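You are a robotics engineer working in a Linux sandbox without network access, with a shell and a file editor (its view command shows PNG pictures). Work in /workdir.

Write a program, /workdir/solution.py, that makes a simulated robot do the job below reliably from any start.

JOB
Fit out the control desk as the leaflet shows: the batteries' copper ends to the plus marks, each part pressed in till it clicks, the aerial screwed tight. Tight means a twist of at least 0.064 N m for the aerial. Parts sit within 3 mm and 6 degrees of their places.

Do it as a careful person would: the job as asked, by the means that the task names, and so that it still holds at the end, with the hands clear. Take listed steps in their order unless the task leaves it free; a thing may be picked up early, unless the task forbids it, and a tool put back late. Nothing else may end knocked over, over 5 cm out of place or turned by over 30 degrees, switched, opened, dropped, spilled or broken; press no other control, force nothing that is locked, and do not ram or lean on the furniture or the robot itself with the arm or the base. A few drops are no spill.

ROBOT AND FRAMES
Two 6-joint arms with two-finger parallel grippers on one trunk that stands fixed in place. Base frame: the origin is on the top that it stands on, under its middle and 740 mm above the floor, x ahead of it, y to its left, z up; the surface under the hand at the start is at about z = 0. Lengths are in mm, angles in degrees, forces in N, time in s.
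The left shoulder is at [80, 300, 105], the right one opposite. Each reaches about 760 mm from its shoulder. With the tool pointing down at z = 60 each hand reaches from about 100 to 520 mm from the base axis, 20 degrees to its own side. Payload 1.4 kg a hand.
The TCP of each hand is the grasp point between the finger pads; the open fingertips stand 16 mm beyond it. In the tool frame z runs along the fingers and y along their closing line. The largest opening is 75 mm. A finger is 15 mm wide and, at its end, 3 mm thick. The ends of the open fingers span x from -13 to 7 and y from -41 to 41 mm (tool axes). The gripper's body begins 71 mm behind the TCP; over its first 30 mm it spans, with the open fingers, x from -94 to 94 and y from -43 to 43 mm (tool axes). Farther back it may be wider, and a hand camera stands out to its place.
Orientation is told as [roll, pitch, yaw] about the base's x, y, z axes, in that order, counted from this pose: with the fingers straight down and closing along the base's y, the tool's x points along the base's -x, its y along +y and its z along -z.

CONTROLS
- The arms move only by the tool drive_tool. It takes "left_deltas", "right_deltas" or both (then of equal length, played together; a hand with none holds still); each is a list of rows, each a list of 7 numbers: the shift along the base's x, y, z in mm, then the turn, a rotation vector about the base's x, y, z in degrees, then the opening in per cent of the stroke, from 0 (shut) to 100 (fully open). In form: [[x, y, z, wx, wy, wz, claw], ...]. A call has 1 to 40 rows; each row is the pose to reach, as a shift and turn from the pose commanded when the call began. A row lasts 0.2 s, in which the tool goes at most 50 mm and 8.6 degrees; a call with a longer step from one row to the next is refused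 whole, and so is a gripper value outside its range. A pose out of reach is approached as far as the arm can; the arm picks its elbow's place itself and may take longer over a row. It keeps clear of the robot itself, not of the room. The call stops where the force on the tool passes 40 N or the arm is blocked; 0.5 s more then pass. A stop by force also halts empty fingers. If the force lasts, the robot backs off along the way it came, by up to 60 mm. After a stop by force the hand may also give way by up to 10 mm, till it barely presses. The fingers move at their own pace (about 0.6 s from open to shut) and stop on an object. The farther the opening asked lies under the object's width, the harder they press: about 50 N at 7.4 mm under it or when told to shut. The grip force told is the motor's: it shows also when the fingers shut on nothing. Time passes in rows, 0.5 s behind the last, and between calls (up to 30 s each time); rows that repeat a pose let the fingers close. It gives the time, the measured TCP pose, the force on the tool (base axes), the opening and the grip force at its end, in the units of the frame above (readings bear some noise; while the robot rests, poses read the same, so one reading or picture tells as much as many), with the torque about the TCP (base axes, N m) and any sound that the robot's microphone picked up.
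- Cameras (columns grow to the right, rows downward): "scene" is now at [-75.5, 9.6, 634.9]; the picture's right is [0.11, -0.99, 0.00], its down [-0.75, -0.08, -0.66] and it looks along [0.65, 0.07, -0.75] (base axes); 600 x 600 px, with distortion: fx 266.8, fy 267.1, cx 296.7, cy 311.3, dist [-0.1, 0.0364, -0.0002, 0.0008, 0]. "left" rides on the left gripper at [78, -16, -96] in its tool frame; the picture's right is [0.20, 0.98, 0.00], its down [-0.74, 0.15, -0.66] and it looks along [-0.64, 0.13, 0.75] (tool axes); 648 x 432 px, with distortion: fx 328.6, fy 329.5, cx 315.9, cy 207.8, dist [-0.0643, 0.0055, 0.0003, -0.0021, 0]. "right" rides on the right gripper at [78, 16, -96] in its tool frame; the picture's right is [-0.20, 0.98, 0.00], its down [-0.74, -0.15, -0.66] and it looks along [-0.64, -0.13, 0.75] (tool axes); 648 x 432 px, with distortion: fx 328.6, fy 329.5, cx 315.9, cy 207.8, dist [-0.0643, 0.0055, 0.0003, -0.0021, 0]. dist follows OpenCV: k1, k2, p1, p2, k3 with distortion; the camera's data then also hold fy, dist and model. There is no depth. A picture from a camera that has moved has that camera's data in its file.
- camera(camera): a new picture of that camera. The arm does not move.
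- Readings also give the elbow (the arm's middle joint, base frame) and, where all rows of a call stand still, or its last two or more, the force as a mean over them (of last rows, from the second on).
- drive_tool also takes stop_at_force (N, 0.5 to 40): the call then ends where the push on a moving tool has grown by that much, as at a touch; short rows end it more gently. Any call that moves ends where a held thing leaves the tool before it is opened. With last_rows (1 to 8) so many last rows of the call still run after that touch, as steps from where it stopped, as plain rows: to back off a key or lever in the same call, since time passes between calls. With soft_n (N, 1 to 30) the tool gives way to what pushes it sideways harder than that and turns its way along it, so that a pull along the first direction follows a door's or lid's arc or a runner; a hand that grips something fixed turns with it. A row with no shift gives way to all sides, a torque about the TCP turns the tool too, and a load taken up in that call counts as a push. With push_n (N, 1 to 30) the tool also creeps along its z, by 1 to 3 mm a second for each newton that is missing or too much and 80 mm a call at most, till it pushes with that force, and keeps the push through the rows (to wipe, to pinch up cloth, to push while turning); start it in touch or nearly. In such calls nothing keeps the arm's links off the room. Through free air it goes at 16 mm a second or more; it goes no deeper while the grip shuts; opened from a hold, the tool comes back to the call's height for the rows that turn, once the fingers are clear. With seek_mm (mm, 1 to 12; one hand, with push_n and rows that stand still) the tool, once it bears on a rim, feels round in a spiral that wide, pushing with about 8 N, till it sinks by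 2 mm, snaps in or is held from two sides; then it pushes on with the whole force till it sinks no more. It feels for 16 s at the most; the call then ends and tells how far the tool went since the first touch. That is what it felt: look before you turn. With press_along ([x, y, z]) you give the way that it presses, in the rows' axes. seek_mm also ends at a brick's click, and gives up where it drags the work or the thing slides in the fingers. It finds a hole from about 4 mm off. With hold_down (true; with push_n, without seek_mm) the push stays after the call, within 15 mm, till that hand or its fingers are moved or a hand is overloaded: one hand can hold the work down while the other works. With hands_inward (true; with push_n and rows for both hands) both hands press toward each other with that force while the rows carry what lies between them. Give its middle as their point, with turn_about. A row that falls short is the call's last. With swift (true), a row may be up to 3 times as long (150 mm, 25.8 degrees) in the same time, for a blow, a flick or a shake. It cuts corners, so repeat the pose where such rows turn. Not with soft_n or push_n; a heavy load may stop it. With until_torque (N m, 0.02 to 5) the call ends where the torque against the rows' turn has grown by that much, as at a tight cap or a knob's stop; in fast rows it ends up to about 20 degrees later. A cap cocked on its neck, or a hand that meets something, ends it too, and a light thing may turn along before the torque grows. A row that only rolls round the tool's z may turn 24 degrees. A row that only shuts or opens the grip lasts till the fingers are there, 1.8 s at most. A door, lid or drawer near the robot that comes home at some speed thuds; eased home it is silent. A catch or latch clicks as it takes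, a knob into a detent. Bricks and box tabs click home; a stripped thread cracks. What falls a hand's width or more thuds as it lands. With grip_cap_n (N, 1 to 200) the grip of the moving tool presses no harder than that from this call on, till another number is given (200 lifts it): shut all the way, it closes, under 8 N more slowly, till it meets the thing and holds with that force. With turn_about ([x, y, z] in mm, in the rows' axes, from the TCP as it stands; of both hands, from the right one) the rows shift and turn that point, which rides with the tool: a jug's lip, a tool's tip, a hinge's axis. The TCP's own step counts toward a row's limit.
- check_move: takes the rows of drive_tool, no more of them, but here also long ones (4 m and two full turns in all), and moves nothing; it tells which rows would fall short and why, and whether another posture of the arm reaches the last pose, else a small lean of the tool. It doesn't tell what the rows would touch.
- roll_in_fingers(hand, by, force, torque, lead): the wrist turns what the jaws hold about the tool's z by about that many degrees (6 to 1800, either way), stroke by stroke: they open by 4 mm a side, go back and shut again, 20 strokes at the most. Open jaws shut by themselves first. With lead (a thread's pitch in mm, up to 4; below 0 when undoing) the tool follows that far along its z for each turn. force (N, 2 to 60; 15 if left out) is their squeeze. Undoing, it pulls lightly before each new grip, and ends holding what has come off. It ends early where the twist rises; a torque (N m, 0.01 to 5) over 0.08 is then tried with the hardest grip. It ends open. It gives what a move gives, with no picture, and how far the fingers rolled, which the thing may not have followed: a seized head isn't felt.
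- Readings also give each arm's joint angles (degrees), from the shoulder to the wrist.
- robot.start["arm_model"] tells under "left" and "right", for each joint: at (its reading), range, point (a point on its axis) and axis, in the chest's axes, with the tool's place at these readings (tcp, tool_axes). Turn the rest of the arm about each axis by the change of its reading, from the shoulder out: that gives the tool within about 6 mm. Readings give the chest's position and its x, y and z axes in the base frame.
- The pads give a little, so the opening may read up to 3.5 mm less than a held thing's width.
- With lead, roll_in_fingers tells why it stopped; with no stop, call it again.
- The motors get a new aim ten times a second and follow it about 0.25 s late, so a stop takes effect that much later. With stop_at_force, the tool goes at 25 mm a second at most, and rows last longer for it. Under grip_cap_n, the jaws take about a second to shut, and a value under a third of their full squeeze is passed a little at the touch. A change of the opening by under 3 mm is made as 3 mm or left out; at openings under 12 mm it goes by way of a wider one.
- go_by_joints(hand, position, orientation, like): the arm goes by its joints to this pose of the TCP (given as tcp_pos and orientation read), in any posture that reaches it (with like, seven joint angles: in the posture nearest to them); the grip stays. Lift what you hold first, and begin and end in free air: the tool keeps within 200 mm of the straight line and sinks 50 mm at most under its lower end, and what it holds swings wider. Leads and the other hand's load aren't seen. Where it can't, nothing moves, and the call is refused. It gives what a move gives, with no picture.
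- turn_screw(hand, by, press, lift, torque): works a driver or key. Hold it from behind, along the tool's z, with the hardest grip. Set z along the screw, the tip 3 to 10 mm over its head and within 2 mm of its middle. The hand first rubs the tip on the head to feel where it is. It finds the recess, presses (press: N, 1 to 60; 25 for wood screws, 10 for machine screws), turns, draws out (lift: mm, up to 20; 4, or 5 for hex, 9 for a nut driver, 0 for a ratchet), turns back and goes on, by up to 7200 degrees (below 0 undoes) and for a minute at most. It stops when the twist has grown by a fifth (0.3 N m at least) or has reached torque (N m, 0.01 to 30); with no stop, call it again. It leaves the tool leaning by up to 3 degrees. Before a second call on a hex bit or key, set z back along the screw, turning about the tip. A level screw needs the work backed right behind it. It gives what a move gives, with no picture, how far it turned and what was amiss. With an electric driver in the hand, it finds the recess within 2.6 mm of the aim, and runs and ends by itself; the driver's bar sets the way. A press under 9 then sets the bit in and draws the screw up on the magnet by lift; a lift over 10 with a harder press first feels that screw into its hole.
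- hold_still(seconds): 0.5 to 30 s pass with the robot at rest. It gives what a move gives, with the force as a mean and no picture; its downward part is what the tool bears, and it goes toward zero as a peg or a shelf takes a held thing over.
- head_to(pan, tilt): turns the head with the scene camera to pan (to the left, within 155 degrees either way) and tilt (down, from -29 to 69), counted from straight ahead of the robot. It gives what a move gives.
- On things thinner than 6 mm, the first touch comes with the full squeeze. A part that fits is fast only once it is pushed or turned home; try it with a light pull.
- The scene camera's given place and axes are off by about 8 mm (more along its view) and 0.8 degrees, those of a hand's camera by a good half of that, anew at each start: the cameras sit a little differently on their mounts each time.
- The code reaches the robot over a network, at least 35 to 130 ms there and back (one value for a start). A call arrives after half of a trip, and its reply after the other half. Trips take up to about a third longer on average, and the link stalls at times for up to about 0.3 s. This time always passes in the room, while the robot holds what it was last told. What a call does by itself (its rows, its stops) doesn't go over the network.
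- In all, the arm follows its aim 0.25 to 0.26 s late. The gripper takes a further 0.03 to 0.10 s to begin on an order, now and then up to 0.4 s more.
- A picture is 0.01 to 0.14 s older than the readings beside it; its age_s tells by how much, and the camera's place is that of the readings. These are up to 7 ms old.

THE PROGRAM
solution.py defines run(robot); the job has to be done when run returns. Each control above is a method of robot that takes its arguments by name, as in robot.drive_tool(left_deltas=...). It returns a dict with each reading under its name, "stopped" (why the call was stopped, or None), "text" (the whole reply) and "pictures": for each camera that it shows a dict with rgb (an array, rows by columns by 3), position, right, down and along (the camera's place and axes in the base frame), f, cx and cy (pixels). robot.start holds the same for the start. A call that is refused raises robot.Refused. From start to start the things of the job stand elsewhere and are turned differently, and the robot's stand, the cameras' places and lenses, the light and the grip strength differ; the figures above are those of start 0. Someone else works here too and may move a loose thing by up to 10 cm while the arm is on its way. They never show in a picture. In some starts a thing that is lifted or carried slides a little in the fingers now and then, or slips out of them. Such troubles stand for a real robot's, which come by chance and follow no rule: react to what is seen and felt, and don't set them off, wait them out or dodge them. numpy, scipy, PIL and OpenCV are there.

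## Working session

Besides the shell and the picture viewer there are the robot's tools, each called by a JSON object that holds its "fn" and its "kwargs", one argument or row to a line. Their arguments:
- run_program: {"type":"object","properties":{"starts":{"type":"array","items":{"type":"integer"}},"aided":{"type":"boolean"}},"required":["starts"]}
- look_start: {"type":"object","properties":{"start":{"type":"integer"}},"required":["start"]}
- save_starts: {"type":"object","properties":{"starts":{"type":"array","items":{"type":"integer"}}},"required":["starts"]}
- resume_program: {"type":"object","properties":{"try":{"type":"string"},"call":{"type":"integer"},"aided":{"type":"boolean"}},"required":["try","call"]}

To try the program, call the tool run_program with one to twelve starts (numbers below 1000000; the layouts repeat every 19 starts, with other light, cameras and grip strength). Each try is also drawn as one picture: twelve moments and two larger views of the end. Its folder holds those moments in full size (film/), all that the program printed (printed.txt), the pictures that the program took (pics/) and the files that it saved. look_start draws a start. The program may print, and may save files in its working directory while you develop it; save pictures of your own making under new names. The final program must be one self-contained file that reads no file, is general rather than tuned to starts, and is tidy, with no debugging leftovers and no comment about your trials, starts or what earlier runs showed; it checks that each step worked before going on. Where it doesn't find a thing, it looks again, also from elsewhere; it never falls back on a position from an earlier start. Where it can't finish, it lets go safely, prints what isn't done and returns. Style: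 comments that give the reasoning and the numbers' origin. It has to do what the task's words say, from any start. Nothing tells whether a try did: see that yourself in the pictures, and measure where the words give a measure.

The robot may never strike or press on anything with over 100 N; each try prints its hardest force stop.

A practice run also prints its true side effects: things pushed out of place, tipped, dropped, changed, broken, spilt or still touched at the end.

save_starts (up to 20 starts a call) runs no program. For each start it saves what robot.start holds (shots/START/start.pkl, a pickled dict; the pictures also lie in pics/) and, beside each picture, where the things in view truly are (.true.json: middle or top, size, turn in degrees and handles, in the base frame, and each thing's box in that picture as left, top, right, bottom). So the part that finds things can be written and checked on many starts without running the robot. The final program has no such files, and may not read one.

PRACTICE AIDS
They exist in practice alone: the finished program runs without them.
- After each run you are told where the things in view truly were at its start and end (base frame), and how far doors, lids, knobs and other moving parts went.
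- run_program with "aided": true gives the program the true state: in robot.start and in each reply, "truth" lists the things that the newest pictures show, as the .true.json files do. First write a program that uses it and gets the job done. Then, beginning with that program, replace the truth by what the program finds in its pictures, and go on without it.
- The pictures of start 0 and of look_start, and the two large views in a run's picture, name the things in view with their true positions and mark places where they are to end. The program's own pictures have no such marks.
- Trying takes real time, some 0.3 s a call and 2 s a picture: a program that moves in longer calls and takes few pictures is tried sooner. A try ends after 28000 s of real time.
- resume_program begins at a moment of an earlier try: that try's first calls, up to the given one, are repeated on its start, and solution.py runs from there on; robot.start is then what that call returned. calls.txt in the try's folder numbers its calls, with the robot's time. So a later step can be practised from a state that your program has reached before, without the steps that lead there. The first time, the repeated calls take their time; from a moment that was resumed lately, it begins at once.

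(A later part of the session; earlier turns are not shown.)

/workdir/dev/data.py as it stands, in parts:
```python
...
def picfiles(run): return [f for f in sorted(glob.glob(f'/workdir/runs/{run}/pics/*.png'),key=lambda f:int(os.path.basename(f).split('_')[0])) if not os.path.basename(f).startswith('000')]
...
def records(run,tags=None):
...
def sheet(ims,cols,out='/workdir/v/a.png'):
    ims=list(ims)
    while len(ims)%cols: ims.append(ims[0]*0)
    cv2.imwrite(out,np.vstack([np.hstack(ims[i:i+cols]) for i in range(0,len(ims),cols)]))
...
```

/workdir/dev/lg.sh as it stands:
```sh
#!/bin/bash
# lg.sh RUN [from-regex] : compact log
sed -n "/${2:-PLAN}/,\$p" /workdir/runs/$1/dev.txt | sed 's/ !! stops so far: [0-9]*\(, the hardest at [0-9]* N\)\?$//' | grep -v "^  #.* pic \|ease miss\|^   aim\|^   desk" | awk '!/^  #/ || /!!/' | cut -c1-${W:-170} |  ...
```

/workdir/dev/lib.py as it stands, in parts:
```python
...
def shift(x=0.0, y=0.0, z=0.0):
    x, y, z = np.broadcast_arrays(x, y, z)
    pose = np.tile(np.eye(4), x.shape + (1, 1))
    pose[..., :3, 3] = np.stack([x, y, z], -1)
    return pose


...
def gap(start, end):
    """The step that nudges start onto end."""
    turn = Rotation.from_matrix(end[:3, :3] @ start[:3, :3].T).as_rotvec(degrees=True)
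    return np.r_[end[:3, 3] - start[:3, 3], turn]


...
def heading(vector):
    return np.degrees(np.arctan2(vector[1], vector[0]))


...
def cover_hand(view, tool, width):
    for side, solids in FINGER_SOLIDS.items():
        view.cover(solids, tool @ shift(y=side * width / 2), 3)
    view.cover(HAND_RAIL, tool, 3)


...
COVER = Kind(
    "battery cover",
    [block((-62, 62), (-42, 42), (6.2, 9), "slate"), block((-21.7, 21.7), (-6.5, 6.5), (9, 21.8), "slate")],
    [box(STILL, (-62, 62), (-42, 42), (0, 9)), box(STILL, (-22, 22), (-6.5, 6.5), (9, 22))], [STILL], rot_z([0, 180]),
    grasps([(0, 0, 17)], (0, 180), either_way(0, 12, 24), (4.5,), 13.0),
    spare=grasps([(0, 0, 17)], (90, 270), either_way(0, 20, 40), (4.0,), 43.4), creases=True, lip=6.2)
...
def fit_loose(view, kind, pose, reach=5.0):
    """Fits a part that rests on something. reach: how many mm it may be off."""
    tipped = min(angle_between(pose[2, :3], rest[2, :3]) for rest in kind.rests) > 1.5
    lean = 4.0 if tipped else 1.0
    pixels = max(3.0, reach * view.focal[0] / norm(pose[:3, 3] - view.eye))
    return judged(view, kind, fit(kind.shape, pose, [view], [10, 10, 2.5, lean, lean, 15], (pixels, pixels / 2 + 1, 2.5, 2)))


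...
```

```bash
cd /workdir/dev; cat ../src/30_vision.py; grep -n "cover" ../runs/019_start58/dev.txt | head
```

```text
# ---------------------------------------------------------------------------
# Pictures, and fitting a model's edges to them
# ---------------------------------------------------------------------------


class View:
    """One picture with its lens, the camera's best known pose and what is known to block it."""

    def __init__(self, picture, pose=None, balance=(1.0, 1.0, 1.0)):
        self.picture = picture
        self.told = np.eye(4)
        self.told[:3] = np.array([picture[k] for k in ("right", "down", "along", "position")]).T
        self.told[:3, :3] = Rotation.from_matrix(self.told[:3, :3]).as_matrix()
        self.pose = self.told if pose is None else pose
        self.balance = np.array(balance, np.float32)
        self.size = np.array(picture["rgb"].shape[1::-1])
        self.focal = np.array([picture["f"], picture.get("fy", picture["f"])])
        self.centre = np.array([picture["cx"], picture["cy"]])
        self.distortion = np.array(picture.get("dist", np.zeros(5)), float)
        self.blocked = np.zeros(self.size[::-1], np.uint8)  # pixels covered by the hand
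        self.blockers = []  # (solids, pose) of other things in the way
        self.likenesses = {}

    @property
    def eye(self):
        return self.pose[:3, 3]

    @cached_property
    def rgb(self):
        """White-balanced, slightly smoothed against grain, and scaled so that the picture's light parts are 1."""
        rgb = cv2.GaussianBlur(self.picture["rgb"].astype(np.float32), (0, 0), 0.7) * self.balance
        return rgb / np.float32(np.percentile(rgb[::8, ::8].max(2), 80))

    def like(self, colour):
        if colour not in self.likenesses:
            self.likenesses[colour] = likeness(self.rgb, colour)
        return self.likenesses[colour]

    def project(self, points):
        local = (points - self.eye) @ self.pose[:3, :3]
        depth = np.maximum(local[..., 2], 1.0)
        x, y = local[..., 0] / depth, local[..., 1] / depth
        k1, k2, p1, p2, k3 = self.distortion
        r = np.minimum(x * x + y * y, 3.0)  # the polynomial only holds a little way past the corners
        radial = 1 + r * (k1 + r * (k2 + r * k3))
        return np.stack([x * radial + 2 * p1 * x * y + p2 * (r + 2 * x * x),
                         y * radial + 2 * p2 * x * y + p1 * (r + 2 * y * y)], -1) * self.focal + self.centre

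    def rays(self, pixels):
        lens = np.array([[self.focal[0], 0, self.centre[0]], [0, self.focal[1], self.centre[1]], [0, 0, 1]])
        flat = cv2.undistortPoints(np.array(pixels, float).reshape(-1, 1, 2), lens, self.distortion)[:, 0]
        return unit(np.c_[flat, np.ones(len(flat))] @ self.pose[:3, :3].T)

    def on_plane(self, pixels, z):
        """Where the pixels' rays meet the level plane at height z."""
        rays = self.rays(pixels)
        return self.eye + rays * ((z - self.eye[2]) / np.minimum(rays[:, 2], -1e-3))[:, None]

    def lookup(self, image, pixels):
        """The image's values at the nearest pixels."""
        index = np.clip(pixels + 0.5, 0, self.size - 1).astype(np.intp)
        return image[index[..., 1], index[..., 0]]

    def shows(self, pixels):
        """Which pixels lie in the picture and aren't covered by the hand."""
        return ((pixels > 3) & (pixels < self.size - 4)).all(-1) & (self.lookup(self.blocked, pixels) == 0)

    def sees(self, points):
        """Which points are in the picture with nothing known in the way."""
        shown = self.shows(self.project(points))
        for solids, where in self.blockers:
            shown[shown] = ~hidden_by(solids, where, points[shown], self.eye, 0.0)
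        return shown

    def cover(self, solids, pose, margin):
        """Marks the solids' outline, grown by margin pixels, as blocked."""
        mask = np.zeros_like(self.blocked)
        for solid in solids:
            outline = self.project(apply(pose, np.r_[solid.corners, solid.samples[::4, 0]]))
            cv2.fillConvexPoly(mask, cv2.convexHull(np.clip(outline, -2000, 2000).round().astype(np.int32)), 1)
        self.blocked |= cv2.dilate(mask, np.ones((2 * margin + 1,) * 2, np.uint8))

    def edges_of(self, model, pose):
        """The model's edges that should show here: world points, pixels, outward normals and colours."""
        edges = model.edges(apply(inverse(pose), [self.eye])[0])
        points = apply(pose, edges.points)
        pixels = self.project(points)
        along = self.project(apply(pose, edges.points + 0.1 * edges.along)) - pixels
        outward = self.project(apply(pose, edges.points + 0.1 * edges.outward)) - pixels
        normals = unit(along[:, ::-1] * [1, -1])
        normals *= np.where(np.sum(normals * outward, 1) < 0, -1, 1)[:, None]
        shown = self.sees(points)
        return points[shown], pixels[shown], normals[shown], edges.colours[shown]

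    def nearest_edges(self, pixels, normals, colours, reach):
        """Along each normal, the offset in pixels to the likeliest edge within reach, and how clear it is."""
        offsets = np.arange(-reach - 2.0, reach + 2.01, 0.5)
        line = pixels[:, None] + normals[:, None] * offsets[:, None]
        sideways = (normals[:, ::-1] * [1, -1])[:, None]
        profile = sum(cv2.remap(self.rgb, (line + k * sideways).astype(np.float32), None, cv2.INTER_LINEAR,
                                borderMode=cv2.BORDER_REPLICATE) for k in (-1.2, 0, 1.2)) / 3
        change = norm(profile[:, 5:-3] - profile[:, 3:-5])
        contrast = change / np.sqrt(profile[:, 4:-4].mean(2) + 0.05)
        offsets, rank = offsets[4:-4], np.sqrt(contrast)
        for colour in set(colours):
            chosen = colours == colour
            rank[chosen] *= edge_likeness(profile[chosen, :-8], profile[chosen, 8:], colour)
        peak = (change[:, 1:-1] >= change[:, :-2]) & (change[:, 1:-1] >= change[:, 2:])
        best = 1 + np.argmax(rank[:, 1:-1] * peak * np.exp(-0.7 * (offsets[1:-1] / reach) ** 2), 1)
        row = np.arange(len(best))
        a, b, c = change[row, best - 1], change[row, best], change[row, best + 1]
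        found = offsets[best] + np.clip(0.25 * (a - c) / np.minimum(a - 2 * b + c, -1e-6), -0.25, 0.25)
        clear = ramp(rank[row, best], 0.10, 0.20) * peak[row, best - 1]
        return found, clear * self.shows(pixels + normals * found[:, None])


def ramp(value, zero, one):
    return np.clip((value - zero) / (one - zero), 0, 1)


def edge_likeness(inside, outside, colour):
    """How well the colours on the two sides of an edge suit the rim of a thing of this colour."""
    if colour in ("any", "slate"):
        return 1.0
    if colour == "darker":
        return 0.3 + 0.7 * (outside.sum(-1) > inside.sum(-1))
    if colour == "dark":
        return 0.3 + 0.7 * (outside.max(-1) > inside.max(-1)) * ramp(inside.max(-1), 0.8, 0.45)
    own, other = likeness(inside, colour), likeness(outside, colour)
    return 0.3 + 0.7 * ramp(own - other, 0.0, 0.5)


class Fit:
    """A fitted pose, the share and the number of its edge points that were found, and its certainty."""

    def __init__(self, pose, share=0.0, count=0.0, information=None):
        self.pose, self.share, self.count, self.information = pose, share, count, information
        self.score, self.view = share, None


EDGE_NOISE = 0.8  # px; more than the scatter, as neighbouring edge points err alike


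def fit(model, pose, views, spread, reaches=(6, 3, 2), prior=None):
    """Moves the model until its edges lie on the pictures' edges (robust Gauss-Newton).

    spread: how far the pose may stray from the prior (the starting pose if left out), either
    six standard deviations (shift, turn; base axes) or an information matrix.
    """
    prior = pose if prior is None else prior
    trust = np.diag(1.0 / np.square(spread)) if np.ndim(spread) == 1 else spread
    result = Fit(pose)
    for reach in reaches:
        slopes, misses, weights = [], [], []
        for view in views:
            points, pixels, normals, colours = view.edges_of(model, pose)
            if len(points) == 0:
                continue
            found, clear = view.nearest_edges(pixels, normals, colours, reach)
            slope = np.stack([np.sum((view.project(points + 0.1 * axis) - pixels) * normals, 1) / 0.1
                              for axis in np.eye(3)], 1)
            slopes.append(np.c_[slope, np.radians(np.cross(points - pose[:3, 3], slope))])
            misses.append(found)
            weights.append(clear)
        if not slopes:
            return Fit(pose)
        slopes, misses, clear = np.concatenate(slopes), np.concatenate(misses), np.concatenate(weights)
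        step, pull = np.zeros(6), trust @ gap(pose, prior)
        for scale in np.array([1.0, 0.6, 0.4, 0.25, 0.25]) * reach:
            weights = clear / (1 + ((misses - slopes @ step) / scale) ** 2) ** 2 / EDGE_NOISE**2
            information = slopes.T @ (slopes * weights[:, None])
            step = np.linalg.solve(information + trust, slopes.T @ (weights * misses) + pull)
        pose = nudged(pose, step)
        count = np.sum(clear * ramp(abs(misses - slopes @ step), 1.2, 0.6))
        result = Fit(pose, count / len(clear), count, information)
    return result


def edge_field(view, blur):
    """At each pixel a vector across the edge there, of nearly unit length where the edge is clear."""
    grey = cv2.GaussianBlur(np.sqrt(view.rgb.mean(2)), (0, 0), blur)
    slope = np.dstack([cv2.Sobel(grey, -1, 1, 0), cv2.Sobel(grey, -1, 0, 1)])
    return slope / (norm(slope)[..., None] + 0.08 / blur)


def edge_scores(view, field, pixels, normals):
    """For stacks of edge pixels: how strongly the picture has edges there that run the same way."""
    return (np.sum(view.lookup(field, pixels) * normals, -1) ** 2 * view.shows(pixels)).sum(-1)


def match_plan(view, image, frame, extent, template, yaws):
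    """Slides a template (weights as a function of x and y) over the image as seen from straight above.

    frame: the level plane that is searched; extent: the ranges of its x and y. Gives the best pose and its score.
    """
    step = 4.0
    x, y = np.meshgrid(*[np.arange(*span, step) for span in extent], indexing="ij")
    points = apply(frame, np.c_[x.ravel(), y.ravel(), np.zeros(x.size)])
    plan = (view.lookup(image, view.project(points)) * view.sees(points)).reshape(x.shape).astype(np.float32)
    reach = np.arange(-(len(x) // 2), len(x) // 2 + 1) * step
    around = np.c_[(*grid(reach, reach), np.zeros(len(reach) ** 2))]
    found = []
    for yaw in yaws:
        weights = template(apply(rot_z(-yaw), around)[:, :2]).reshape(len(reach), -1).astype(np.float32)
        match = cv2.filter2D(plan, -1, weights / weights.clip(0).sum(), borderType=cv2.BORDER_CONSTANT)
        found.append((match.max(), x.flat[match.argmax()], y.flat[match.argmax()], yaw))
    score, x, y, yaw = max(found)
    return frame @ shift(x, y) @ rot_z(yaw), score
34:    found battery cover [ 425.5 -255.6   19.7] up [ 0. -0.  1.] 0.7 []
335:PLAN battery cover [ 425.5 -255.6   23. ] right 7 6.78 False
339:   hover battery cover [ 427.7 -255.    22.8] moved [2.4 0.3] cost 1.96 score 0.7 rise -3.73
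502:SETBACK the battery cover doesn't go into its socket
503:SETBACK there is nowhere to set the battery cover down
504:SETBACK there is nowhere to set the battery cover down
505:SETBACK there is nowhere to set the battery cover down
506:SETBACK there is nowhere to set the battery cover down
507:SETBACK there is nowhere to set the battery cover down
508:SETBACK there is nowhere to set the battery cover down
```

```bash
cd /workdir/dev; cat > t52.py <<'E'
from data import *
from multiprocessing import Pool
def one(run):
    out=[]
    for t,k in records(run,['hover']):
        if k['kind']!='battery cover': continue
        v=k['view'];cover_hand(v,k['tool'],k['width'])
        F=[fit_loose(v,COVER,k['pose']@shift(x,y),7.0) for x,y in [(0,0),(10,0),(-10,0),(20,0),(-20,0),(0,10),(0,-10),(0,20),(0,-20)]]
        b=max(F,key=lambda f:f.score)
        out.append(f"{run} {v.n} {F[0].score:.2f} best {b.score:.2f} {gap(F[0].pose,b.pose)[:3]} {[round(float(f.score),2) for f in F]}")
    return out
runs=sorted(os.path.basename(r) for r in glob.glob('/workdir/runs/01[689]*'))
for o in Pool(2).map(one,runs,1):
    for l in o: print(l)
E
time python3 t52.py
```

```text
016_start19 34 0.90 best 0.90 [0. 0. 0.] [0.9, 0.63, 0.89, 0.43, 0.61, 0.34, 0.36, 0.16, 0.35]
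016_start20 45 0.59 best 0.72 [-7.7  1.6  0.3] [0.59, 0.72, 0.49, 0.69, 0.43, 0.32, 0.22, 0.21, 0.25]
016_start22 59 0.89 best 0.89 [0. 0. 0.] [0.89, 0.58, 0.72, 0.48, 0.61, 0.29, 0.16, 0.18, 0.34]
016_start23 42 0.74 best 0.74 [0. 0. 0.] [0.74, 0.72, 0.51, 0.58, 0.44, 0.22, 0.28, 0.34, 0.3]
016_start27 66 0.69 best 0.84 [-7.5  0.6 -0. ] [0.69, 0.84, 0.48, 0.62, 0.42, 0.22, 0.18, 0.13, 0.15]
016_start31 47 0.67 best 0.81 [-3.6 -1.   0.2] [0.67, 0.57, 0.81, 0.53, 0.71, 0.4, 0.33, 0.33, 0.3]
018_start40 35 0.76 best 0.77 [0. 0. 0.] [0.76, 0.54, 0.77, 0.38, 0.62, 0.32, 0.36, 0.25, 0.19]
018_start43 41 0.81 best 0.81 [0. 0. 0.] [0.81, 0.54, 0.67, 0.38, 0.5, 0.24, 0.19, 0.15, 0.31]
018_start44 33 0.81 best 0.81 [0. 0. 0.] [0.81, 0.6, 0.74, 0.47, 0.58, 0.3, 0.2, 0.18, 0.4]
018_start45 40 0.80 best 0.80 [0. 0. 0.] [0.8, 0.79, 0.62, 0.65, 0.43, 0.32, 0.34, 0.21, 0.12]
018_start47 43 0.28 best 0.57 [-11.5  -4.5  13.6] [0.28, 0.18, 0.28, 0.3, 0.32, 0.57, 0.22, 0.47, 0.17]
018_start47 44 0.14 best 0.32 [-16.4   1.   -4.5] [0.14, 0.14, 0.14, 0.17, 0.09, 0.28, 0.27, 0.32, 0.2]
018_start47 46 0.76 best 0.76 [0. 0. 0.] [0.76, 0.5, 0.7, 0.42, 0.62, 0.28, 0.25, 0.24, 0.18]
018_start48 55 0.84 best 0.84 [0. 0. 0.] [0.84, 0.61, 0.72, 0.53, 0.66, 0.42, 0.32, 0.31, 0.36]
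018_start49 48 0.80 best 0.80 [0. 0. 0.] [0.8, 0.52, 0.63, 0.41, 0.52, 0.32, 0.17, 0.18, 0.25]
018_start51 48 0.82 best 0.82 [0. 0. 0.] [0.82, 0.78, 0.61, 0.61, 0.48, 0.34, 0.32, 0.17, 0.38]
018_start53 42 0.58 best 0.85 [-3.6 -3.1  0.6] [0.58, 0.51, 0.85, 0.48, 0.68, 0.3, 0.21, 0.19, 0.16]
018_start54 38 0.74 best 0.74 [0. 0. 0.] [0.74, 0.5, 0.74, 0.46, 0.61, 0.25, 0.33, 0.24, 0.19]
018_start55 41 0.76 best 0.76 [0. 0. 0.] [0.76, 0.49, 0.74, 0.48, 0.68, 0.39, 0.29, 0.34, 0.22]
018_start56 45 0.46 best 0.65 [ 0.4 -9.4  0.2] [0.46, 0.35, 0.63, 0.32, 0.65, 0.16, 0.2, 0.12, 0.19]
019_start57 48 0.74 best 0.74 [0. 0. 0.] [0.74, 0.47, 0.61, 0.45, 0.6, 0.23, 0.34, 0.16, 0.27]
019_start58 44 0.59 best 0.81 [-15.8   3.2   0. ] [0.59, 0.77, 0.5, 0.81, 0.44, 0.26, 0.21, 0.2, 0.24]
019_start60 40 0.87 best 0.87 [0. 0. 0.] [0.87, 0.54, 0.69, 0.42, 0.58, 0.37, 0.27, 0.2, 0.4]
019_start63 47 0.82 best 0.82 [0. 0. 0.] [0.82, 0.56, 0.63, 0.47, 0.6, 0.31, 0.2, 0.23, 0.41]
019_start65 47 0.79 best 0.85 [-0.1  0.1 -0.4] [0.79, 0.85, 0.59, 0.66, 0.43, 0.26, 0.27, 0.17, 0.22]
019_start67 53 0.77 best 0.78 [-0.1 -0.9  0.3] [0.77, 0.55, 0.78, 0.44, 0.61, 0.33, 0.28, 0.21, 0.25]
019_start68 51 0.18 best 0.45 [ 8.8  5.5 -7.1] [0.18, 0.12, 0.21, 0.14, 0.27, 0.14, 0.45, 0.38, 0.08]
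019_start68 53 0.85 best 0.85 [0. 0. 0.] [0.85, 0.54, 0.75, 0.47, 0.63, 0.28, 0.24, 0.18, 0.37]
019_start69 65 0.84 best 0.84 [-0.9 -0.3  0.1] [0.84, 0.56, 0.84, 0.45, 0.71, 0.44, 0.27, 0.34, 0.14]
019_start71 53 0.91 best 0.91 [0. 0. 0.] [0.91, 0.63, 0.86, 0.52, 0.7, 0.42, 0.33, 0.24, 0.23]
019_start74 38 0.69 best 0.69 [-0.  0.  0.] [0.69, 0.69, 0.46, 0.6, 0.38, 0.21, 0.35, 0.1, 0.22]
019_start75 64 0.87 best 0.87 [0. 0. 0.] [0.87, 0.63, 0.74, 0.45, 0.57, 0.27, 0.13, 0.19, 0.32]
real	0m7.386s
user	0m12.824s
sys	0m0.618s
```

```bash
cd /workdir; dev/lg.sh 019_start61 "SURVEY" | grep -v "^   load\|touch\|chance\|seated\|pressed\|every row" | cut -c1-150 | head -60; grep -n "found battery \[" runs/019_start61/dev.txt | head; cat runs/019_start61/printed.txt | head -30
```

```text
SURVEY [3.3 3.2 2.9 2.9] [0, 0, 0, 0, 0, 0, 0] [309.9 -64.3] -0.57
PLAN battery [343.6 149.5  15.8] left 0 28.84 False
   hover battery [340.4 147.1  15.8] moved [4.  0.8] cost 4.21 score 0.87 rise -1.65
  #51 drive l 4r [ -6.3   2.1 -16.3   0.7   2.1   0.1   0. ] t 120.5 [316.6  -8.2  45.7] [  0.4  -2.5 -97.9] [ 1.3 -1.8 13. ] 12.8 !! heard: snap
PLAN battery [270.8 152.3  15.9] left 2 29.4 False
   hover battery [270.3 151.5  15.9] moved [0.9 0.3] cost 18.7 score 0.87 rise -1.63
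  #82 drive l 4r [ -7.   11.  -16.9   3.1   1.9   0.    0. ] t 154.4 [307.5 -60.6  47.6] [  0.  -16.  -98.1] [-0.4 -0.2  6.3] 12.8 !! heard: snap
PLAN battery [ 97.8 151.2   7. ] left 0 30.83 False
  #89 check l 10r [-211.8  194.3  -35.6   14.3    1.    23.7   29.7] t None !! left hand would fall short: row 9 (row 9: the arm would meet the robot'
SETBACK the arm can't get that close to itself
PLAN battery [ 97.8 151.2   7. ] left 1 32.52 False
    doubt battery [ 97.8 151.2   7. ] 0.0 0.03
    found battery [ 38.3 125.3   9.9] up [ 0. -0.  1.] 0.82 []
SETBACK the battery isn't as it was last seen
PLAN battery [268.2 311.4   6.8] left 5 75.12 True
   hover battery [264.9 310.9   7. ] moved [3.2 0.6] cost 2.99 score 0.99 rise -2.32
   down [-0.  -0.   0.7 -0.3  0.1 -0.2] as planned
    found battery [203.2  73.9  15.3] up [ 0. -0.  1.] 0.91 ['battery']
PLAN battery [203.2  73.9  16. ] right 5 6.77 False
   hover battery [204.1  75.   15.9] moved [1.3 0.3] cost 5.2 score 0.91 rise 0.21
  #145 drive r 4r [ -4.   -2.3 -12.4  -0.8   1.4  -0.    0. ] t 231.5 [282.8  15.5  45.6] [-1.6 -4.3 78.7] [-0.1  0.7  6.4] 13.0 !! heard: snap
PLAN battery [ 38.3 125.3   6.8] left 25 118.97 True
    doubt battery [ 38.3 125.3   6.8] 0.01 0.07
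SETBACK the battery isn't as it was last seen
    found battery [ 14.4 111.    7.7] up [0. 0. 1.] 0.99 []
SETBACK no battery is found that can be taken
    found battery [ 14.1 111.1   7.6] up [0. 0. 1.] 1.0 ['battery']
SETBACK no battery is found that can be taken
    found battery [ 14.1 111.2   7.5] up [0. 0. 1.] 0.99 ['battery']
SETBACK no battery is found that can be taken
    found battery [ 14.1 111.2   7.4] up [0. 0. 1.] 0.99 ['battery']
SETBACK no battery is found that can be taken
    found battery [ 14.2 111.1   7.4] up [0. 0. 1.] 0.98 ['battery']
SETBACK no battery is found that can be taken
    found battery [ 14.2 111.1   7.2] up [0. 0. 1.] 0.99 ['battery']
SETBACK no battery is found that can be taken
    found battery [ 14.3 111.    7.6] up [0. 0. 1.] 0.99 ['battery']
SETBACK no battery is found that can be taken
    found battery [ 14.1 111.2   7.8] up [0. 0. 1.] 1.0 ['battery']
SETBACK no battery is found that can be taken
    found battery [ 14.1 111.2   7.7] up [0. 0. 1.] 0.99 ['battery']
SETBACK no battery is found that can be taken
    found battery [ 14.2 111.2   7.8] up [0. 0. 1.] 0.98 ['battery']
SETBACK no battery is found that can be taken
    found battery [ 14.2 111.2   7.8] up [0. 0. 1.] 0.97 ['battery']
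SETBACK no battery is found that can be taken
    found battery [ 14.3 111.    7.8] up [0. 0. 1.] 1.0 ['battery']
SETBACK no battery is found that can be taken
    found battery [ 14.4 111.    8. ] up [0. 0. 1.] 0.99 ['battery']
SETBACK no battery is found that can be taken
    found battery [ 14.3 111.    7.8] up [0. 0. 1.] 0.98 ['battery']
SETBACK no battery is found that can be taken
    found battery [ 14.2 111.1   7.7] up [0. 0. 1.] 1.0 ['battery']
SETBACK no battery is found that can be taken
15:    found battery [346.8 151.3  14.3] up [-0.  0.  1.] 0.87 []
16:    found battery [274.7 152.3  16.4] up [0. 0. 1.] 0.87 []
28:    found battery [268.2 311.4   6.7] up [ 0. -0.  1.] 0.99 []
30:    found battery [ 97.8 151.2   6.8] up [0. 0. 1.] 0.9 []
156:    found battery [ 38.3 125.3   9.9] up [ 0. -0.  1.] 0.82 []
188:    found battery [203.2  73.9  15.3] up [ 0. -0.  1.] 0.91 ['battery']
250:    found battery [ 14.4 111.    7.7] up [0. 0. 1.] 0.99 []
254:    found battery [ 14.1 111.1   7.6] up [0. 0. 1.] 1.0 ['battery']
258:    found battery [ 14.1 111.2   7.5] up [0. 0. 1.] 0.99 ['battery']
262:    found battery [ 14.1 111.2   7.4] up [0. 0. 1.] 0.99 ['battery']
battery: the arm can't get that close to itself
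battery: the battery isn't as it was last seen
battery: the battery isn't as it was last seen
battery: no battery is found that can be taken
battery: no battery is found that can be taken
battery: no battery is found that can be taken
battery: no battery is found that can be taken
battery: no battery is found that can be taken
battery: no battery is found that can be taken
battery: no battery is found that can be taken
battery: no battery is found that can be taken
battery: no battery is found that can be taken
battery: no battery is found that can be taken
battery: no battery is found that can be taken
battery: no battery is found that can be taken
battery: no battery is found that can be taken
battery: no battery is found that can be taken
battery: no battery is found that can be taken
Not fitted: battery, battery cover, radio module, trim knob, arming plug, joystick module, joystick module, aerial
t 289.2 cpu 87 pics 49
```

```bash
cd /workdir; cat src/70_surveying.py; cat src/46_room.py; cat src/50_space.py
```

```text
# ---------------------------------------------------------------------------
# Getting about and looking round
# ---------------------------------------------------------------------------


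class Surveyor:
    """Moves the arms through free air, calibrates them on the desk and finds the loose parts."""

    def __init__(self, robot):
        self.robot = robot
        self.bench = self.first_look()
        self.arms = [Arm(robot, hand, self.bench.calibration) for hand in SIDE]
        half = np.add(BOARD_HALF, ZONE_MARGIN)
        self.spots = np.stack(grid(np.arange(-half[0], 200, 30), np.arange(-half[1], half[1], 30), [5.0]), 1)  # on the board
        self.interest = np.where((abs(self.spots[:, :2]) < np.add(BOARD_HALF, 20)).all(1), 1.0, 0.4)

    def first_look(self):
        picture = self.robot.start["pictures"]["scene"]
        for pan, tilt in ((0, 50), (-20, 45), (20, 45)):
            try:
                return Bench(picture)
            except Setback:
                self.robot.head_to(pan=pan, tilt=tilt)
                picture = self.robot.camera(camera="scene")["pictures"]["scene"]
        return Bench(picture)

    def other(self, arm):
        return self.arms[arm is self.arms[0]]

    def route(self, arm, q, opening=0.0):
        idle = self.other(arm)
        return find_route(arm, q, self.bench.obstacles(arm.load) + arm_boxes(idle.hand, idle.q), opening)

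    def park(self, arm):
        if abs(arm.q - PARKED[arm.hand]).max() > 5:
            arm.follow(self.route(arm, PARKED[arm.hand]))

    def travel(self, arm, q, opening=None):
        """One arm works at a time; the other waits high up on its own side."""
        self.park(self.other(arm))
        self.carry(arm, self.route(arm, q, opening or 0.0), opening)

    def carry(self, arm, route, opening=None):
        start = arm.tool
        arm.follow(route, opening)
        self.feel_load(arm, start)

    def feel_load(self, arm, since=None):
        """Fingers that have shut have lost their part, here or on the way from the pose since."""
        if arm.load is not None and arm.width < 2:
            thing, arm.load, self.bench.spilled = arm.load, None, True
            self.bench.lose(thing, [pose[:3, 3] for pose in poses_between(arm.tool if since is None else since, arm.tool, 60.0, 360.0)])
            raise Setback(f"the {thing.kind.name} has slipped out of the fingers")

    def clear_postures(self, arm, tools, margin):
        """The joint angles of those tool poses that are in easy reach and have this much room."""
        q = self.bench.calibration.joints(arm.hand, tools)
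        q = q[joint_room(q) > 5]
        idle = other_hand(arm.hand)
        boxes = self.bench.obstacles() + arm_boxes(idle, PARKED[idle])
        return q[room_at(arm, q, hand_spheres(arm.hand, OPEN), boxes) > margin] if len(q) else q

    def calibrate(self, arm):
        """Three pictures of the desk from different sides give the arm's joint offsets and the camera's mount."""
        bench, calibration = self.bench, self.bench.calibration
        yaw, tilt = grid(np.arange(-180, 180, 15.0), (0, -15, -25))
        postures = self.clear_postures(arm, shift(*bench.desk[:3, 3]) @ rot_z(yaw) @ rot_y(tilt) @ TOOL_DOWN @ shift(z=-105), 12)
        sights = unit((forward(arm.hand, postures) @ arm.mount)[:, :3, 3] - bench.desk[:3, 3])
        pictures, tried, views, mounted = [self.robot.start["pictures"][arm.hand]], [], [], 0.0
        while len(views) < 3:
            if len(tried) >= min(8, len(postures)):
                raise Setback(f"the {arm.hand} hand's camera doesn't find the desk")
            effort = abs(postures - arm.q).sum(1) / 3000
            tried.append(np.argmin(effort + (sights @ sights[tried].T).max(1) if tried else effort))
            self.travel(arm, postures[tried[-1]])
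            pictures.append(arm.look().picture)
            if not views:
                arm.mount, mounted = find_mount(arm.hand, pictures)
            view = arm.view(pictures[-1])
            # The scene camera's picture is too coarse to be sure which way round the desk stands.
            starts = [(bench.desk, 15, 2.5)] if views else [(bench.desk @ rot_z(flip), 39, 7.5) for flip in (0, 180)]
            seen = max((search_desk(bench.outline, view, *start) for start in starts), key=lambda found: found.count)
            log("  desk", gap(bench.desk, seen.pose), seen.share, seen.count, "mount", mounted)  #DEV
            if seen.share > 0.7 and seen.count > 100 and mounted > 0.6:
                if apart(bench.desk, seen.pose)[1] > 90:
                    calibration.move_desk(bench.desk @ rot_z(180))
                before = bench.desk
                calibration.learn(arm.hand, arm.q, seen)
                bench.move_all(bench.desk @ inverse(before))
                views.append((view, inverse(seen.pose) @ view.pose))
        arm.balance = desk_balance(views[0][0], views[0][0].pose @ inverse(views[0][1]))
        for view, from_desk in views:
            view = arm.view(view.picture, bench.desk @ from_desk @ inverse(arm.mount))
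            bench.read_marks(view, bench.desk)
            bench.absorb(view)

    def plan_lookouts(self, arm, spots):
        """Postures from which the hand's camera looks down on the bench, and which spots each one shows well."""
        x, y, yaw, pitch = grid(np.arange(60, 480, 70.0), SIDE[arm.hand] * np.arange(-60, 510, 70.0),
                                np.arange(-180, 180, 45.0), (0.0, 22.0))
        tools = shift(x, y, 160) @ rot_z(yaw) @ rot_y(pitch) @ TOOL_DOWN
        postures = self.clear_postures(arm, tools, 20)
        view = View(self.robot.start["pictures"][arm.hand], arm.mount)
        cover_hand(view, STILL, OPEN)
        view.blocked = cv2.dilate(view.blocked, np.ones((31, 31), np.uint8))  # room for the rest of a part
        view.blocked[:25] = view.blocked[-25:] = view.blocked[:, :25] = view.blocked[:, -25:] = 1
        view.blockers, shown = self.bench.blockers() + ARM_FEET, []
        for view.pose in self.bench.calibration.tool(arm.hand, postures) @ arm.mount:
            shown.append(view.sees(spots) * ramp(norm(spots - view.eye), 430, 320))
        return postures, np.array(shown)

    def survey(self, kinds, limit):
        """Looks round, with at most limit pictures, until all parts of these kinds are found.
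        A doubtful one gets two more looks from close by."""
        bench, lookouts, looks = self.bench, None, {}
        spots = apply(bench.board, self.spots)
        spots[:, 2] = bench.ground().height(spots) + 5
        for _ in range(limit):
            while bench.gone:  # the ground round such a place has to be seen anew, and first
                self.interest = np.maximum(self.interest, 0.2 + 10 * (norm((spots - bench.gone.pop())[:, :2]) < 115))
            weights = self.interest * any(bench.wanting(kind) for kind in kinds)
            doubtful = [thing for thing in bench.things if thing.score < SURE and thing.kind in kinds and looks.get(thing, 0) < 2]
            for thing in doubtful:
                weights[norm(spots - thing.place) < 40] += 10 * self.interest.max()
            if not weights.any():
                break
            lookouts = lookouts or [self.plan_lookouts(arm, spots) for arm in self.arms]
            choices = []
            for arm, (postures, shown) in zip(self.arms, lookouts):
                effort = 200 + abs(postures - arm.q).max(1) + 150 * (abs(self.other(arm).q - PARKED[other_hand(arm.hand)]).max() > 5)
                worth = shown @ weights / effort
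                choices.append((worth.max(), worth.argmax(), arm, postures, shown))
            _, best, arm, postures, shown = max(choices, key=lambda choice: choice[0])
            self.interest *= 1 - 0.85 * shown[best]
            for thing in doubtful:
                looks[thing] = looks.get(thing, 0) + shown[best][norm(spots - thing.place).argmin()]
            # The next look should come from somewhere else.
            shown *= np.minimum(abs(postures - postures[best]).max(1) / 80, 1)[:, None]
            self.travel(arm, postures[best], OPEN)
            bench.absorb(arm.look())

    def find_desk_again(self):
        """Looks from above, with both arms out of the way."""
        for arm in self.arms:
            self.park(arm)
        picture = self.robot.camera(camera="scene")["pictures"]["scene"]
        desk, score = desk_from_above(View(picture, None, neutralising(picture["rgb"])), self.bench.board)
        log("scene again", desk, score)  #DEV
        self.bench.desk_in_doubt = False
        poses = [desk_pose(*desk) @ rot_z(flip) for flip in (0, 180)]
        pose = min(poses, key=lambda pose: apart(pose, self.bench.desk)[1])
        mm, degrees = apart(pose, self.bench.desk)
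        if score > 0.3 and (mm > 20 or degrees > 5):  # less may be the scene camera's own error
            self.bench.calibration.move_desk(pose)


# ---------------------------------------------------------------------------
# What stands round the desk: the board with its holders, and the leaflet.
# Both frames have x away from the robot.
# ---------------------------------------------------------------------------

BOARD_HALF = (150.0, 310.0)
LEVEL = [8, 8, 2, 0.3, 0.3, 2]  # how far a fit may move a big thing that stands level
PLUG_STAND = (-108.0, -250.0)
BOARD_SLAB = box(np.eye(4), (-150, 150), (-310, 310), (-BOARD_TOP, 0))
STAND_BLOCK = box(shift(*PLUG_STAND), (-14, 14), (-16, 16), (0, 14))
STAND_BODY = [block((-122, -94), (-266, -234), (0, 13.5), "any")]
PEGS = [drum(shift(30, 278), 3, (0, 11))]  # the aerial's, and those that keep the batteries from rolling
PEGS += [box(shift(row + side, y), (-2, 2), (-2, 2), (0, 2.5)) for row in (-111, -65, -19, 27) for side in (-8.3, 8.3) for y in (186, 224)]
ZONE_MARGIN = (150.0, 130.0)  # parts may have rolled or been moved this far off the board
BESIDE_BOARD = [box(np.eye(4), (-400, 400), y, (0, 100)) for y in ((-700, -430), (430, 700))]  # other people's things
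UNSEEN = box(np.eye(4), (100, 600), (-600, 600), (0, 102))  # the standing aerial is the tallest part
LEAFLET_LEAN = rot_y(30)
LEAFLET_SHEET = box(LEAFLET_LEAN, (0, 60), (-210, 210), (0, 305))
LEAFLET_BODY = [Solid(apply(LEAFLET_LEAN, list(itertools.product((1, 20), (-210, 210), (0, 305)))), "pale", 50)]


class Outline:
    """A model whose edges are the same from everywhere."""

    def __init__(self, *edges):
        self.outline = Edges.joined(edges)

    def edges(self, eye):
        return self.outline


MAT_OUTLINE = Outline(Edges.rectangle((0, 0, 0), np.array(BOARD_HALF) - 3, "mat", 8.0, 6.0))
_corners = apply(LEAFLET_LEAN, [(0, -210, 150), (0, -210, 1), (0, 210, 1), (0, 210, 150)])
LEAFLET_OUTLINE = Outline(*[Edges.line(a, b, outward, "pale", 6.0, 4.0) for a, b, outward in zip(
    _corners, _corners[1:], ((0, -1, 0), (0, 0, -1), (0, 1, 0)))])


def board_from_above(view):
    def template(local):
        beyond = (abs(local) - BOARD_HALF).max(1)
        return np.where(beyond < 0, 1.0, -2.0 * (beyond < 30))

    pose, score = match_plan(view, view.like("mat"), shift(z=BOARD_TOP), ((-80, 680), (-560, 560)), template, np.arange(-24, 25, 3.0))
    return fit(MAT_OUTLINE, pose, [view], LEVEL, (6, 4, 3, 2)), score


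def leaflet_from_above(view, board):
    """The leaflet stands behind the board: pale inside its foot and lower sides, not pale outside."""
    edges = LEAFLET_OUTLINE.outline[LEAFLET_OUTLINE.outline.points[:, 2] < 70][::2]
    x, y, yaw = grid(np.arange(0, 140, 5.0), np.arange(-280, 281, 8.0), np.arange(-16, 17, 4.0))
    poses = board @ shift(BOARD_HALF[0] + x, y, -BOARD_TOP) @ rot_z(yaw)
    pale = cv2.GaussianBlur(view.like("pale"), (0, 0), 1.0)
    inside, outside = (view.lookup(pale, view.project(apply(poses, edges.points + k * edges.outward))) for k in (-6, 8))
    return fit(LEAFLET_OUTLINE, poses[np.argmax((inside - outside).sum(1))], [view], LEVEL, (4, 3, 2))


# ---------------------------------------------------------------------------
# Keeping clear: the arm is a set of spheres (x, y, z, radius), all else is boxes and drums
# ---------------------------------------------------------------------------

FAR = 40.0  # clearances are only told apart up to here

# One finger, with y counted from its pad: points on its skin near the tip, spheres farther up.
# It is a broad blade, flat toward the camera and flaring to a heel on the other side.
FINGER_SPHERES = np.array(
    [(x, y, z, 0.0) for z, back, thick in ((16, -4.2, 2.7), (7, -12, 4.3), (-2, -19.5, 5.9), (-12, -28, 7.6))
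     for x in (FRONT, (FRONT + back) / 2, back) for y in (0, thick)]
    + [(x, r, z, r + 2) for z, back, r in ((-24, -41, 6.5), (-38, -60, 9.0), (-54, -80, 13.0))
       for x in np.linspace(FRONT - r, back + r, 3)]
    + [(-88, y, -57, 8.0) for y in (6, 21)])
BODY_SPHERES = np.array(
    [(x, y, -75, 17.0) for x in (-79, -44, -9) for y in (-30, 0, 30)]
    + [(-44, 0, z, 33.0) for z in (-110, -145, -180)] + [(-82, 0, -98, 17.0), (20, 0, -128, 20.0)])


def carried(pose, spheres):
    centres = apply(pose, spheres[:, :3])
    return np.concatenate([centres, np.broadcast_to(spheres[:, 3:], centres.shape[:-1] + (1,))], -1)


def hand_spheres(hand, width):
    fingers = [(FINGER_SPHERES + [0, width / 2, 0, 0]) * [1, side, 1, 1] for side in (-1, 1)]
    return np.concatenate([*fingers, BODY_SPHERES, [(88, -18 * SIDE[hand], -108, 20.0), (54, -11 * SIDE[hand], -119, 16.0)]])


def link_spheres(hand, q):
    """Spheres along the forearm and the wrist."""
    _, elbow, pitch, _, _ = link_frames(hand, q)
    forearm = np.array([(x, 0, FOREARM[1], 38.0) for x in np.linspace(60, FOREARM[0], 5)])
    return np.concatenate([carried(elbow, forearm), carried(pitch, np.array([(40, 0, 20, 36.0), (65, 0, 68, 46.0)]))], -2)


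def clearance(spheres, boxes, far=FAR):
    """The least distance from a set of spheres, or from each set of a stack, to any of the boxes; far at the most."""
    flat = spheres.reshape(-1, 4)
    room, low, bottom = np.full(len(flat), float(far)), np.arange(len(flat)), flat[:, 2] - flat[:, 3]
    extents = [abs(pose[:3, :3]) @ half[[0, -2, -1]] + far for pose, half in boxes]
    for (pose, half), extent in sorted(zip(boxes, extents), key=lambda each: -each[0][0][2, 3] - each[1][2]):
        middle = pose[:3, 3]
        low = low[bottom[low] < middle[2] + extent[2]]  # the boxes come tallest first
        near = low[abs(flat[low, 1] - middle[1]) - flat[low, 3] < extent[1]]
        near = near[abs(flat[near, 0] - middle[0]) - flat[near, 3] < extent[0]]
        local = (flat[near, :3] - middle) @ pose[:3, :3]
        beyond = (abs(local) if len(half) == 3 else np.c_[norm(local[:, :2]), abs(local[:, 2])]) - half
        distance = norm(np.maximum(beyond, 0)) + np.minimum(beyond.max(1), 0) - flat[near, 3]
        room[near] = np.minimum(room[near], distance)
    return room.reshape(spheres.shape[:-1]).min(-1)


def arm_boxes(hand, q):
    """Boxes round an arm that stands still."""
    shoulder, elbow, pitch, yaw, tool = link_frames(hand, q)
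    return [box(shoulder, (-45, 45), (-50, 50), (0, UPPER_ARM + 45)), box(elbow, (0, 280), (-45, 45), (-20, 100)),
            box(pitch, (0, 115), (-45, 45), (-45, 100)), box(tool, (-95, 110), (-65, 65), (-170, TIP))]


def own_clearance(hand, q):
    """How far the hand is from where the robot would refuse to bring it nearer to itself. Three balls
    and the robot's parts as rods are fitted to the answers of check_move, good to about 15 mm."""
    shoulder, *_, tool = link_frames(hand, q)
    balls = carried(tool, np.array([(-28, 0, -72, 92.0), (74, -17 * SIDE[hand], -120, 59), (-10, 0, 0, 60)]))
    centres, foot = balls[..., :3], BASE[hand]

    def beside(points, low, high):
        return norm(points - np.clip(points, low, high))

    upper_arm = beside(apply(inverse(shoulder), centres), (9, 0, 2), (9, 0, UPPER_ARM))
    base, plate = beside(centres - foot, (0, 0, 0), (0, 0, 72)) - 19, beside(centres - foot, (0, -85, 30), (0, 85, 30))
    pole, beam = beside(centres, (-27, 0, 0), (-27, 0, 700)), beside(centres, (0, -300, 12), (0, 300, 12))
    return (np.min([upper_arm, base, plate, pole, beam], 0) - balls[..., 3]).min(-1)


TABLE = box(np.eye(4), (-300, 900), (-900, 900), (-100, 0))
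CAMERA_POLE = drum(np.eye(4), 45, (0, 700))
BASE_PLATES = [box(shift(*foot), (-37, 37), (-100, 100), (0, 10)) for foot in BASE.values()]
ARM_FEET = [([lathed([(0, 40), (130, 40)], "dark", sides=8)], shift(*foot)) for foot in BASE.values()]
```

```bash
cd /workdir; sed -n 148,160p runs/019_start61/dev.txt | cut -c1-170; sed -n 240,252p runs/019_start61/dev.txt | cut -c1-170; cd dev; python3 - <<'E'
from data import *
R=records('019_start61',['hover'])
print([(k['view'].n,k['pose'][:3,3],heading(k['pose'][:2,0])) for t,k in R])
E
```

```text
  #89 check l 10r [-211.8  194.3  -35.6   14.3    1.    23.7   29.7] t None !! left hand would fall short: row 9 (row 9: the arm would meet the robot's body; short by 19.
SETBACK the arm can't get that close to itself
  #90 drive l 5r [-1.6 -0.  30.4  0.5  0.1  0.1 29.7] t 163.6 [308.5 -49.9 124.3] [  0.1 -16.  -98.1] [-0.1 -0.5 -0.2] 22.7
PLAN battery [ 97.8 151.2   7. ] left 1 32.52 False
  #91 check l 10r [-209.7  191.9  -67.2   25.9    0.9   23.3   29.7] t None !! every row is in reach
  #92 drive l 8r [-207.8  183.2  -58.1   25.9    0.9   23.3   29.3] t 167.0 [101.5 134.7  65.6] [  0.   10.6 -74.4] [-0.3  1.4  1. ] 22.7
  #93 pic 23 left
    doubt battery [ 97.8 151.2   7. ] 0.0 0.03
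    found battery [ 38.3 125.3   9.9] up [ 0. -0.  1.] 0.82 []
SETBACK the battery isn't as it was last seen
  #94 drive l 6r [ 0.3  1.4 35.9  0.3  0.7 -0.1 29.3] t 169.1 [101.9 135.4  98.4] [  0.1  10.9 -74.3] [ 0.7 -0.1  0.1] 22.7
PLAN battery [268.2 311.4   6.8] left 5 75.12 True
  #95 check l 10r [171.4 175.2 -43.9  -9.   -8.5  50.4  29.3] t None !! every row is in reach
PLAN battery [ 38.3 125.3   6.8] left 25 118.97 True
  #152 drive r 16r [   0.9 -418.1  318.9   30.1  -55.7  -93.5   30. ] t 243.8 [ 284.6 -402.9  408.8] [ -0.1 -59.7 -24.9] [-1.3 -1.2 -4.3] 22.9
  #153 check l 19r [-230.  -281.8 -351.5  -28.6   53.4    3.    30. ] t None !! every row is in reach
  #154 drive l 17r [-229.9 -281.7 -341.5  -28.6   53.4    3.    29.3] t 248.3 [ 54.7 120.6  71.4] [-1.9  0.6 29.1] [-0.3 -0.2  2.5] 22.9
  #155 pic 34 left
    doubt battery [ 38.3 125.3   6.8] 0.01 0.07
SETBACK the battery isn't as it was last seen
  #156 drive l 6r [ 1.  -1.5 37.4 -0.5 -0.2  0.1 29.3] t 250.4 [ 54.4 120.7 103.9] [-1.7  0.6 28.9] [ 2.2 -1.6  0.3] 22.9
  #157 drive l 14r [ 82.3 -45.8  57.7 -12.2  17.9  18.5 100. ] t 254.7 [138.8  76.  165.7] [-0.4 22.  48. ] [ 0.6 -1.3  1.7] 74.9
  #158 pic 35 left
    found battery [ 14.4 111.    7.7] up [0. 0. 1.] 0.99 []
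SETBACK no battery is found that can be taken
  #159 drive l 1r [  0.   0.   0.   0.  -0.   0. 100.] t 256.8 [138.3  75.9 165.7] [-0.4 21.9 48. ] [-0.3  0.1  0.7] 74.9
[(11, array([340.4, 146.4,  15.8]), np.float64(-91.12025699093186)), (17, array([270.5, 150.9,  15.9]), np.float64(-76.49414294402105)), (23, array([ 98. , 150.5,   7. ]), np.float64(-77.67997989225643)), (24, array([264.4, 311.2,   7. ]), np.float64(152.5332839940145)), (28, array([203.5,  74.6,  15.9]), np.float64(-150.42885524286194)), (34, array([ 37.7, 125.1,   6.8]), np.float64(-154.41885055998085))]
```

```bash
cd /workdir/dev; python3 - <<'E'
from data import *
F=picfiles('019_start61')
ims=[cv2.imread(F[n-1])[::-1,::-1].copy() for n in (23,34,35)]
for n,im in zip((23,34,35),ims): cv2.putText(im,str(n),(3,14),0,0.5,(0,255,255),1)
im=cv2.imread(sorted(glob.glob('/workdir/runs/019_start61/film/*'))[0]);ims.append(cv2.resize(im[150:550,0:600],(648,432)))
sheet(ims,2)
E
```

```text
(no output)
```

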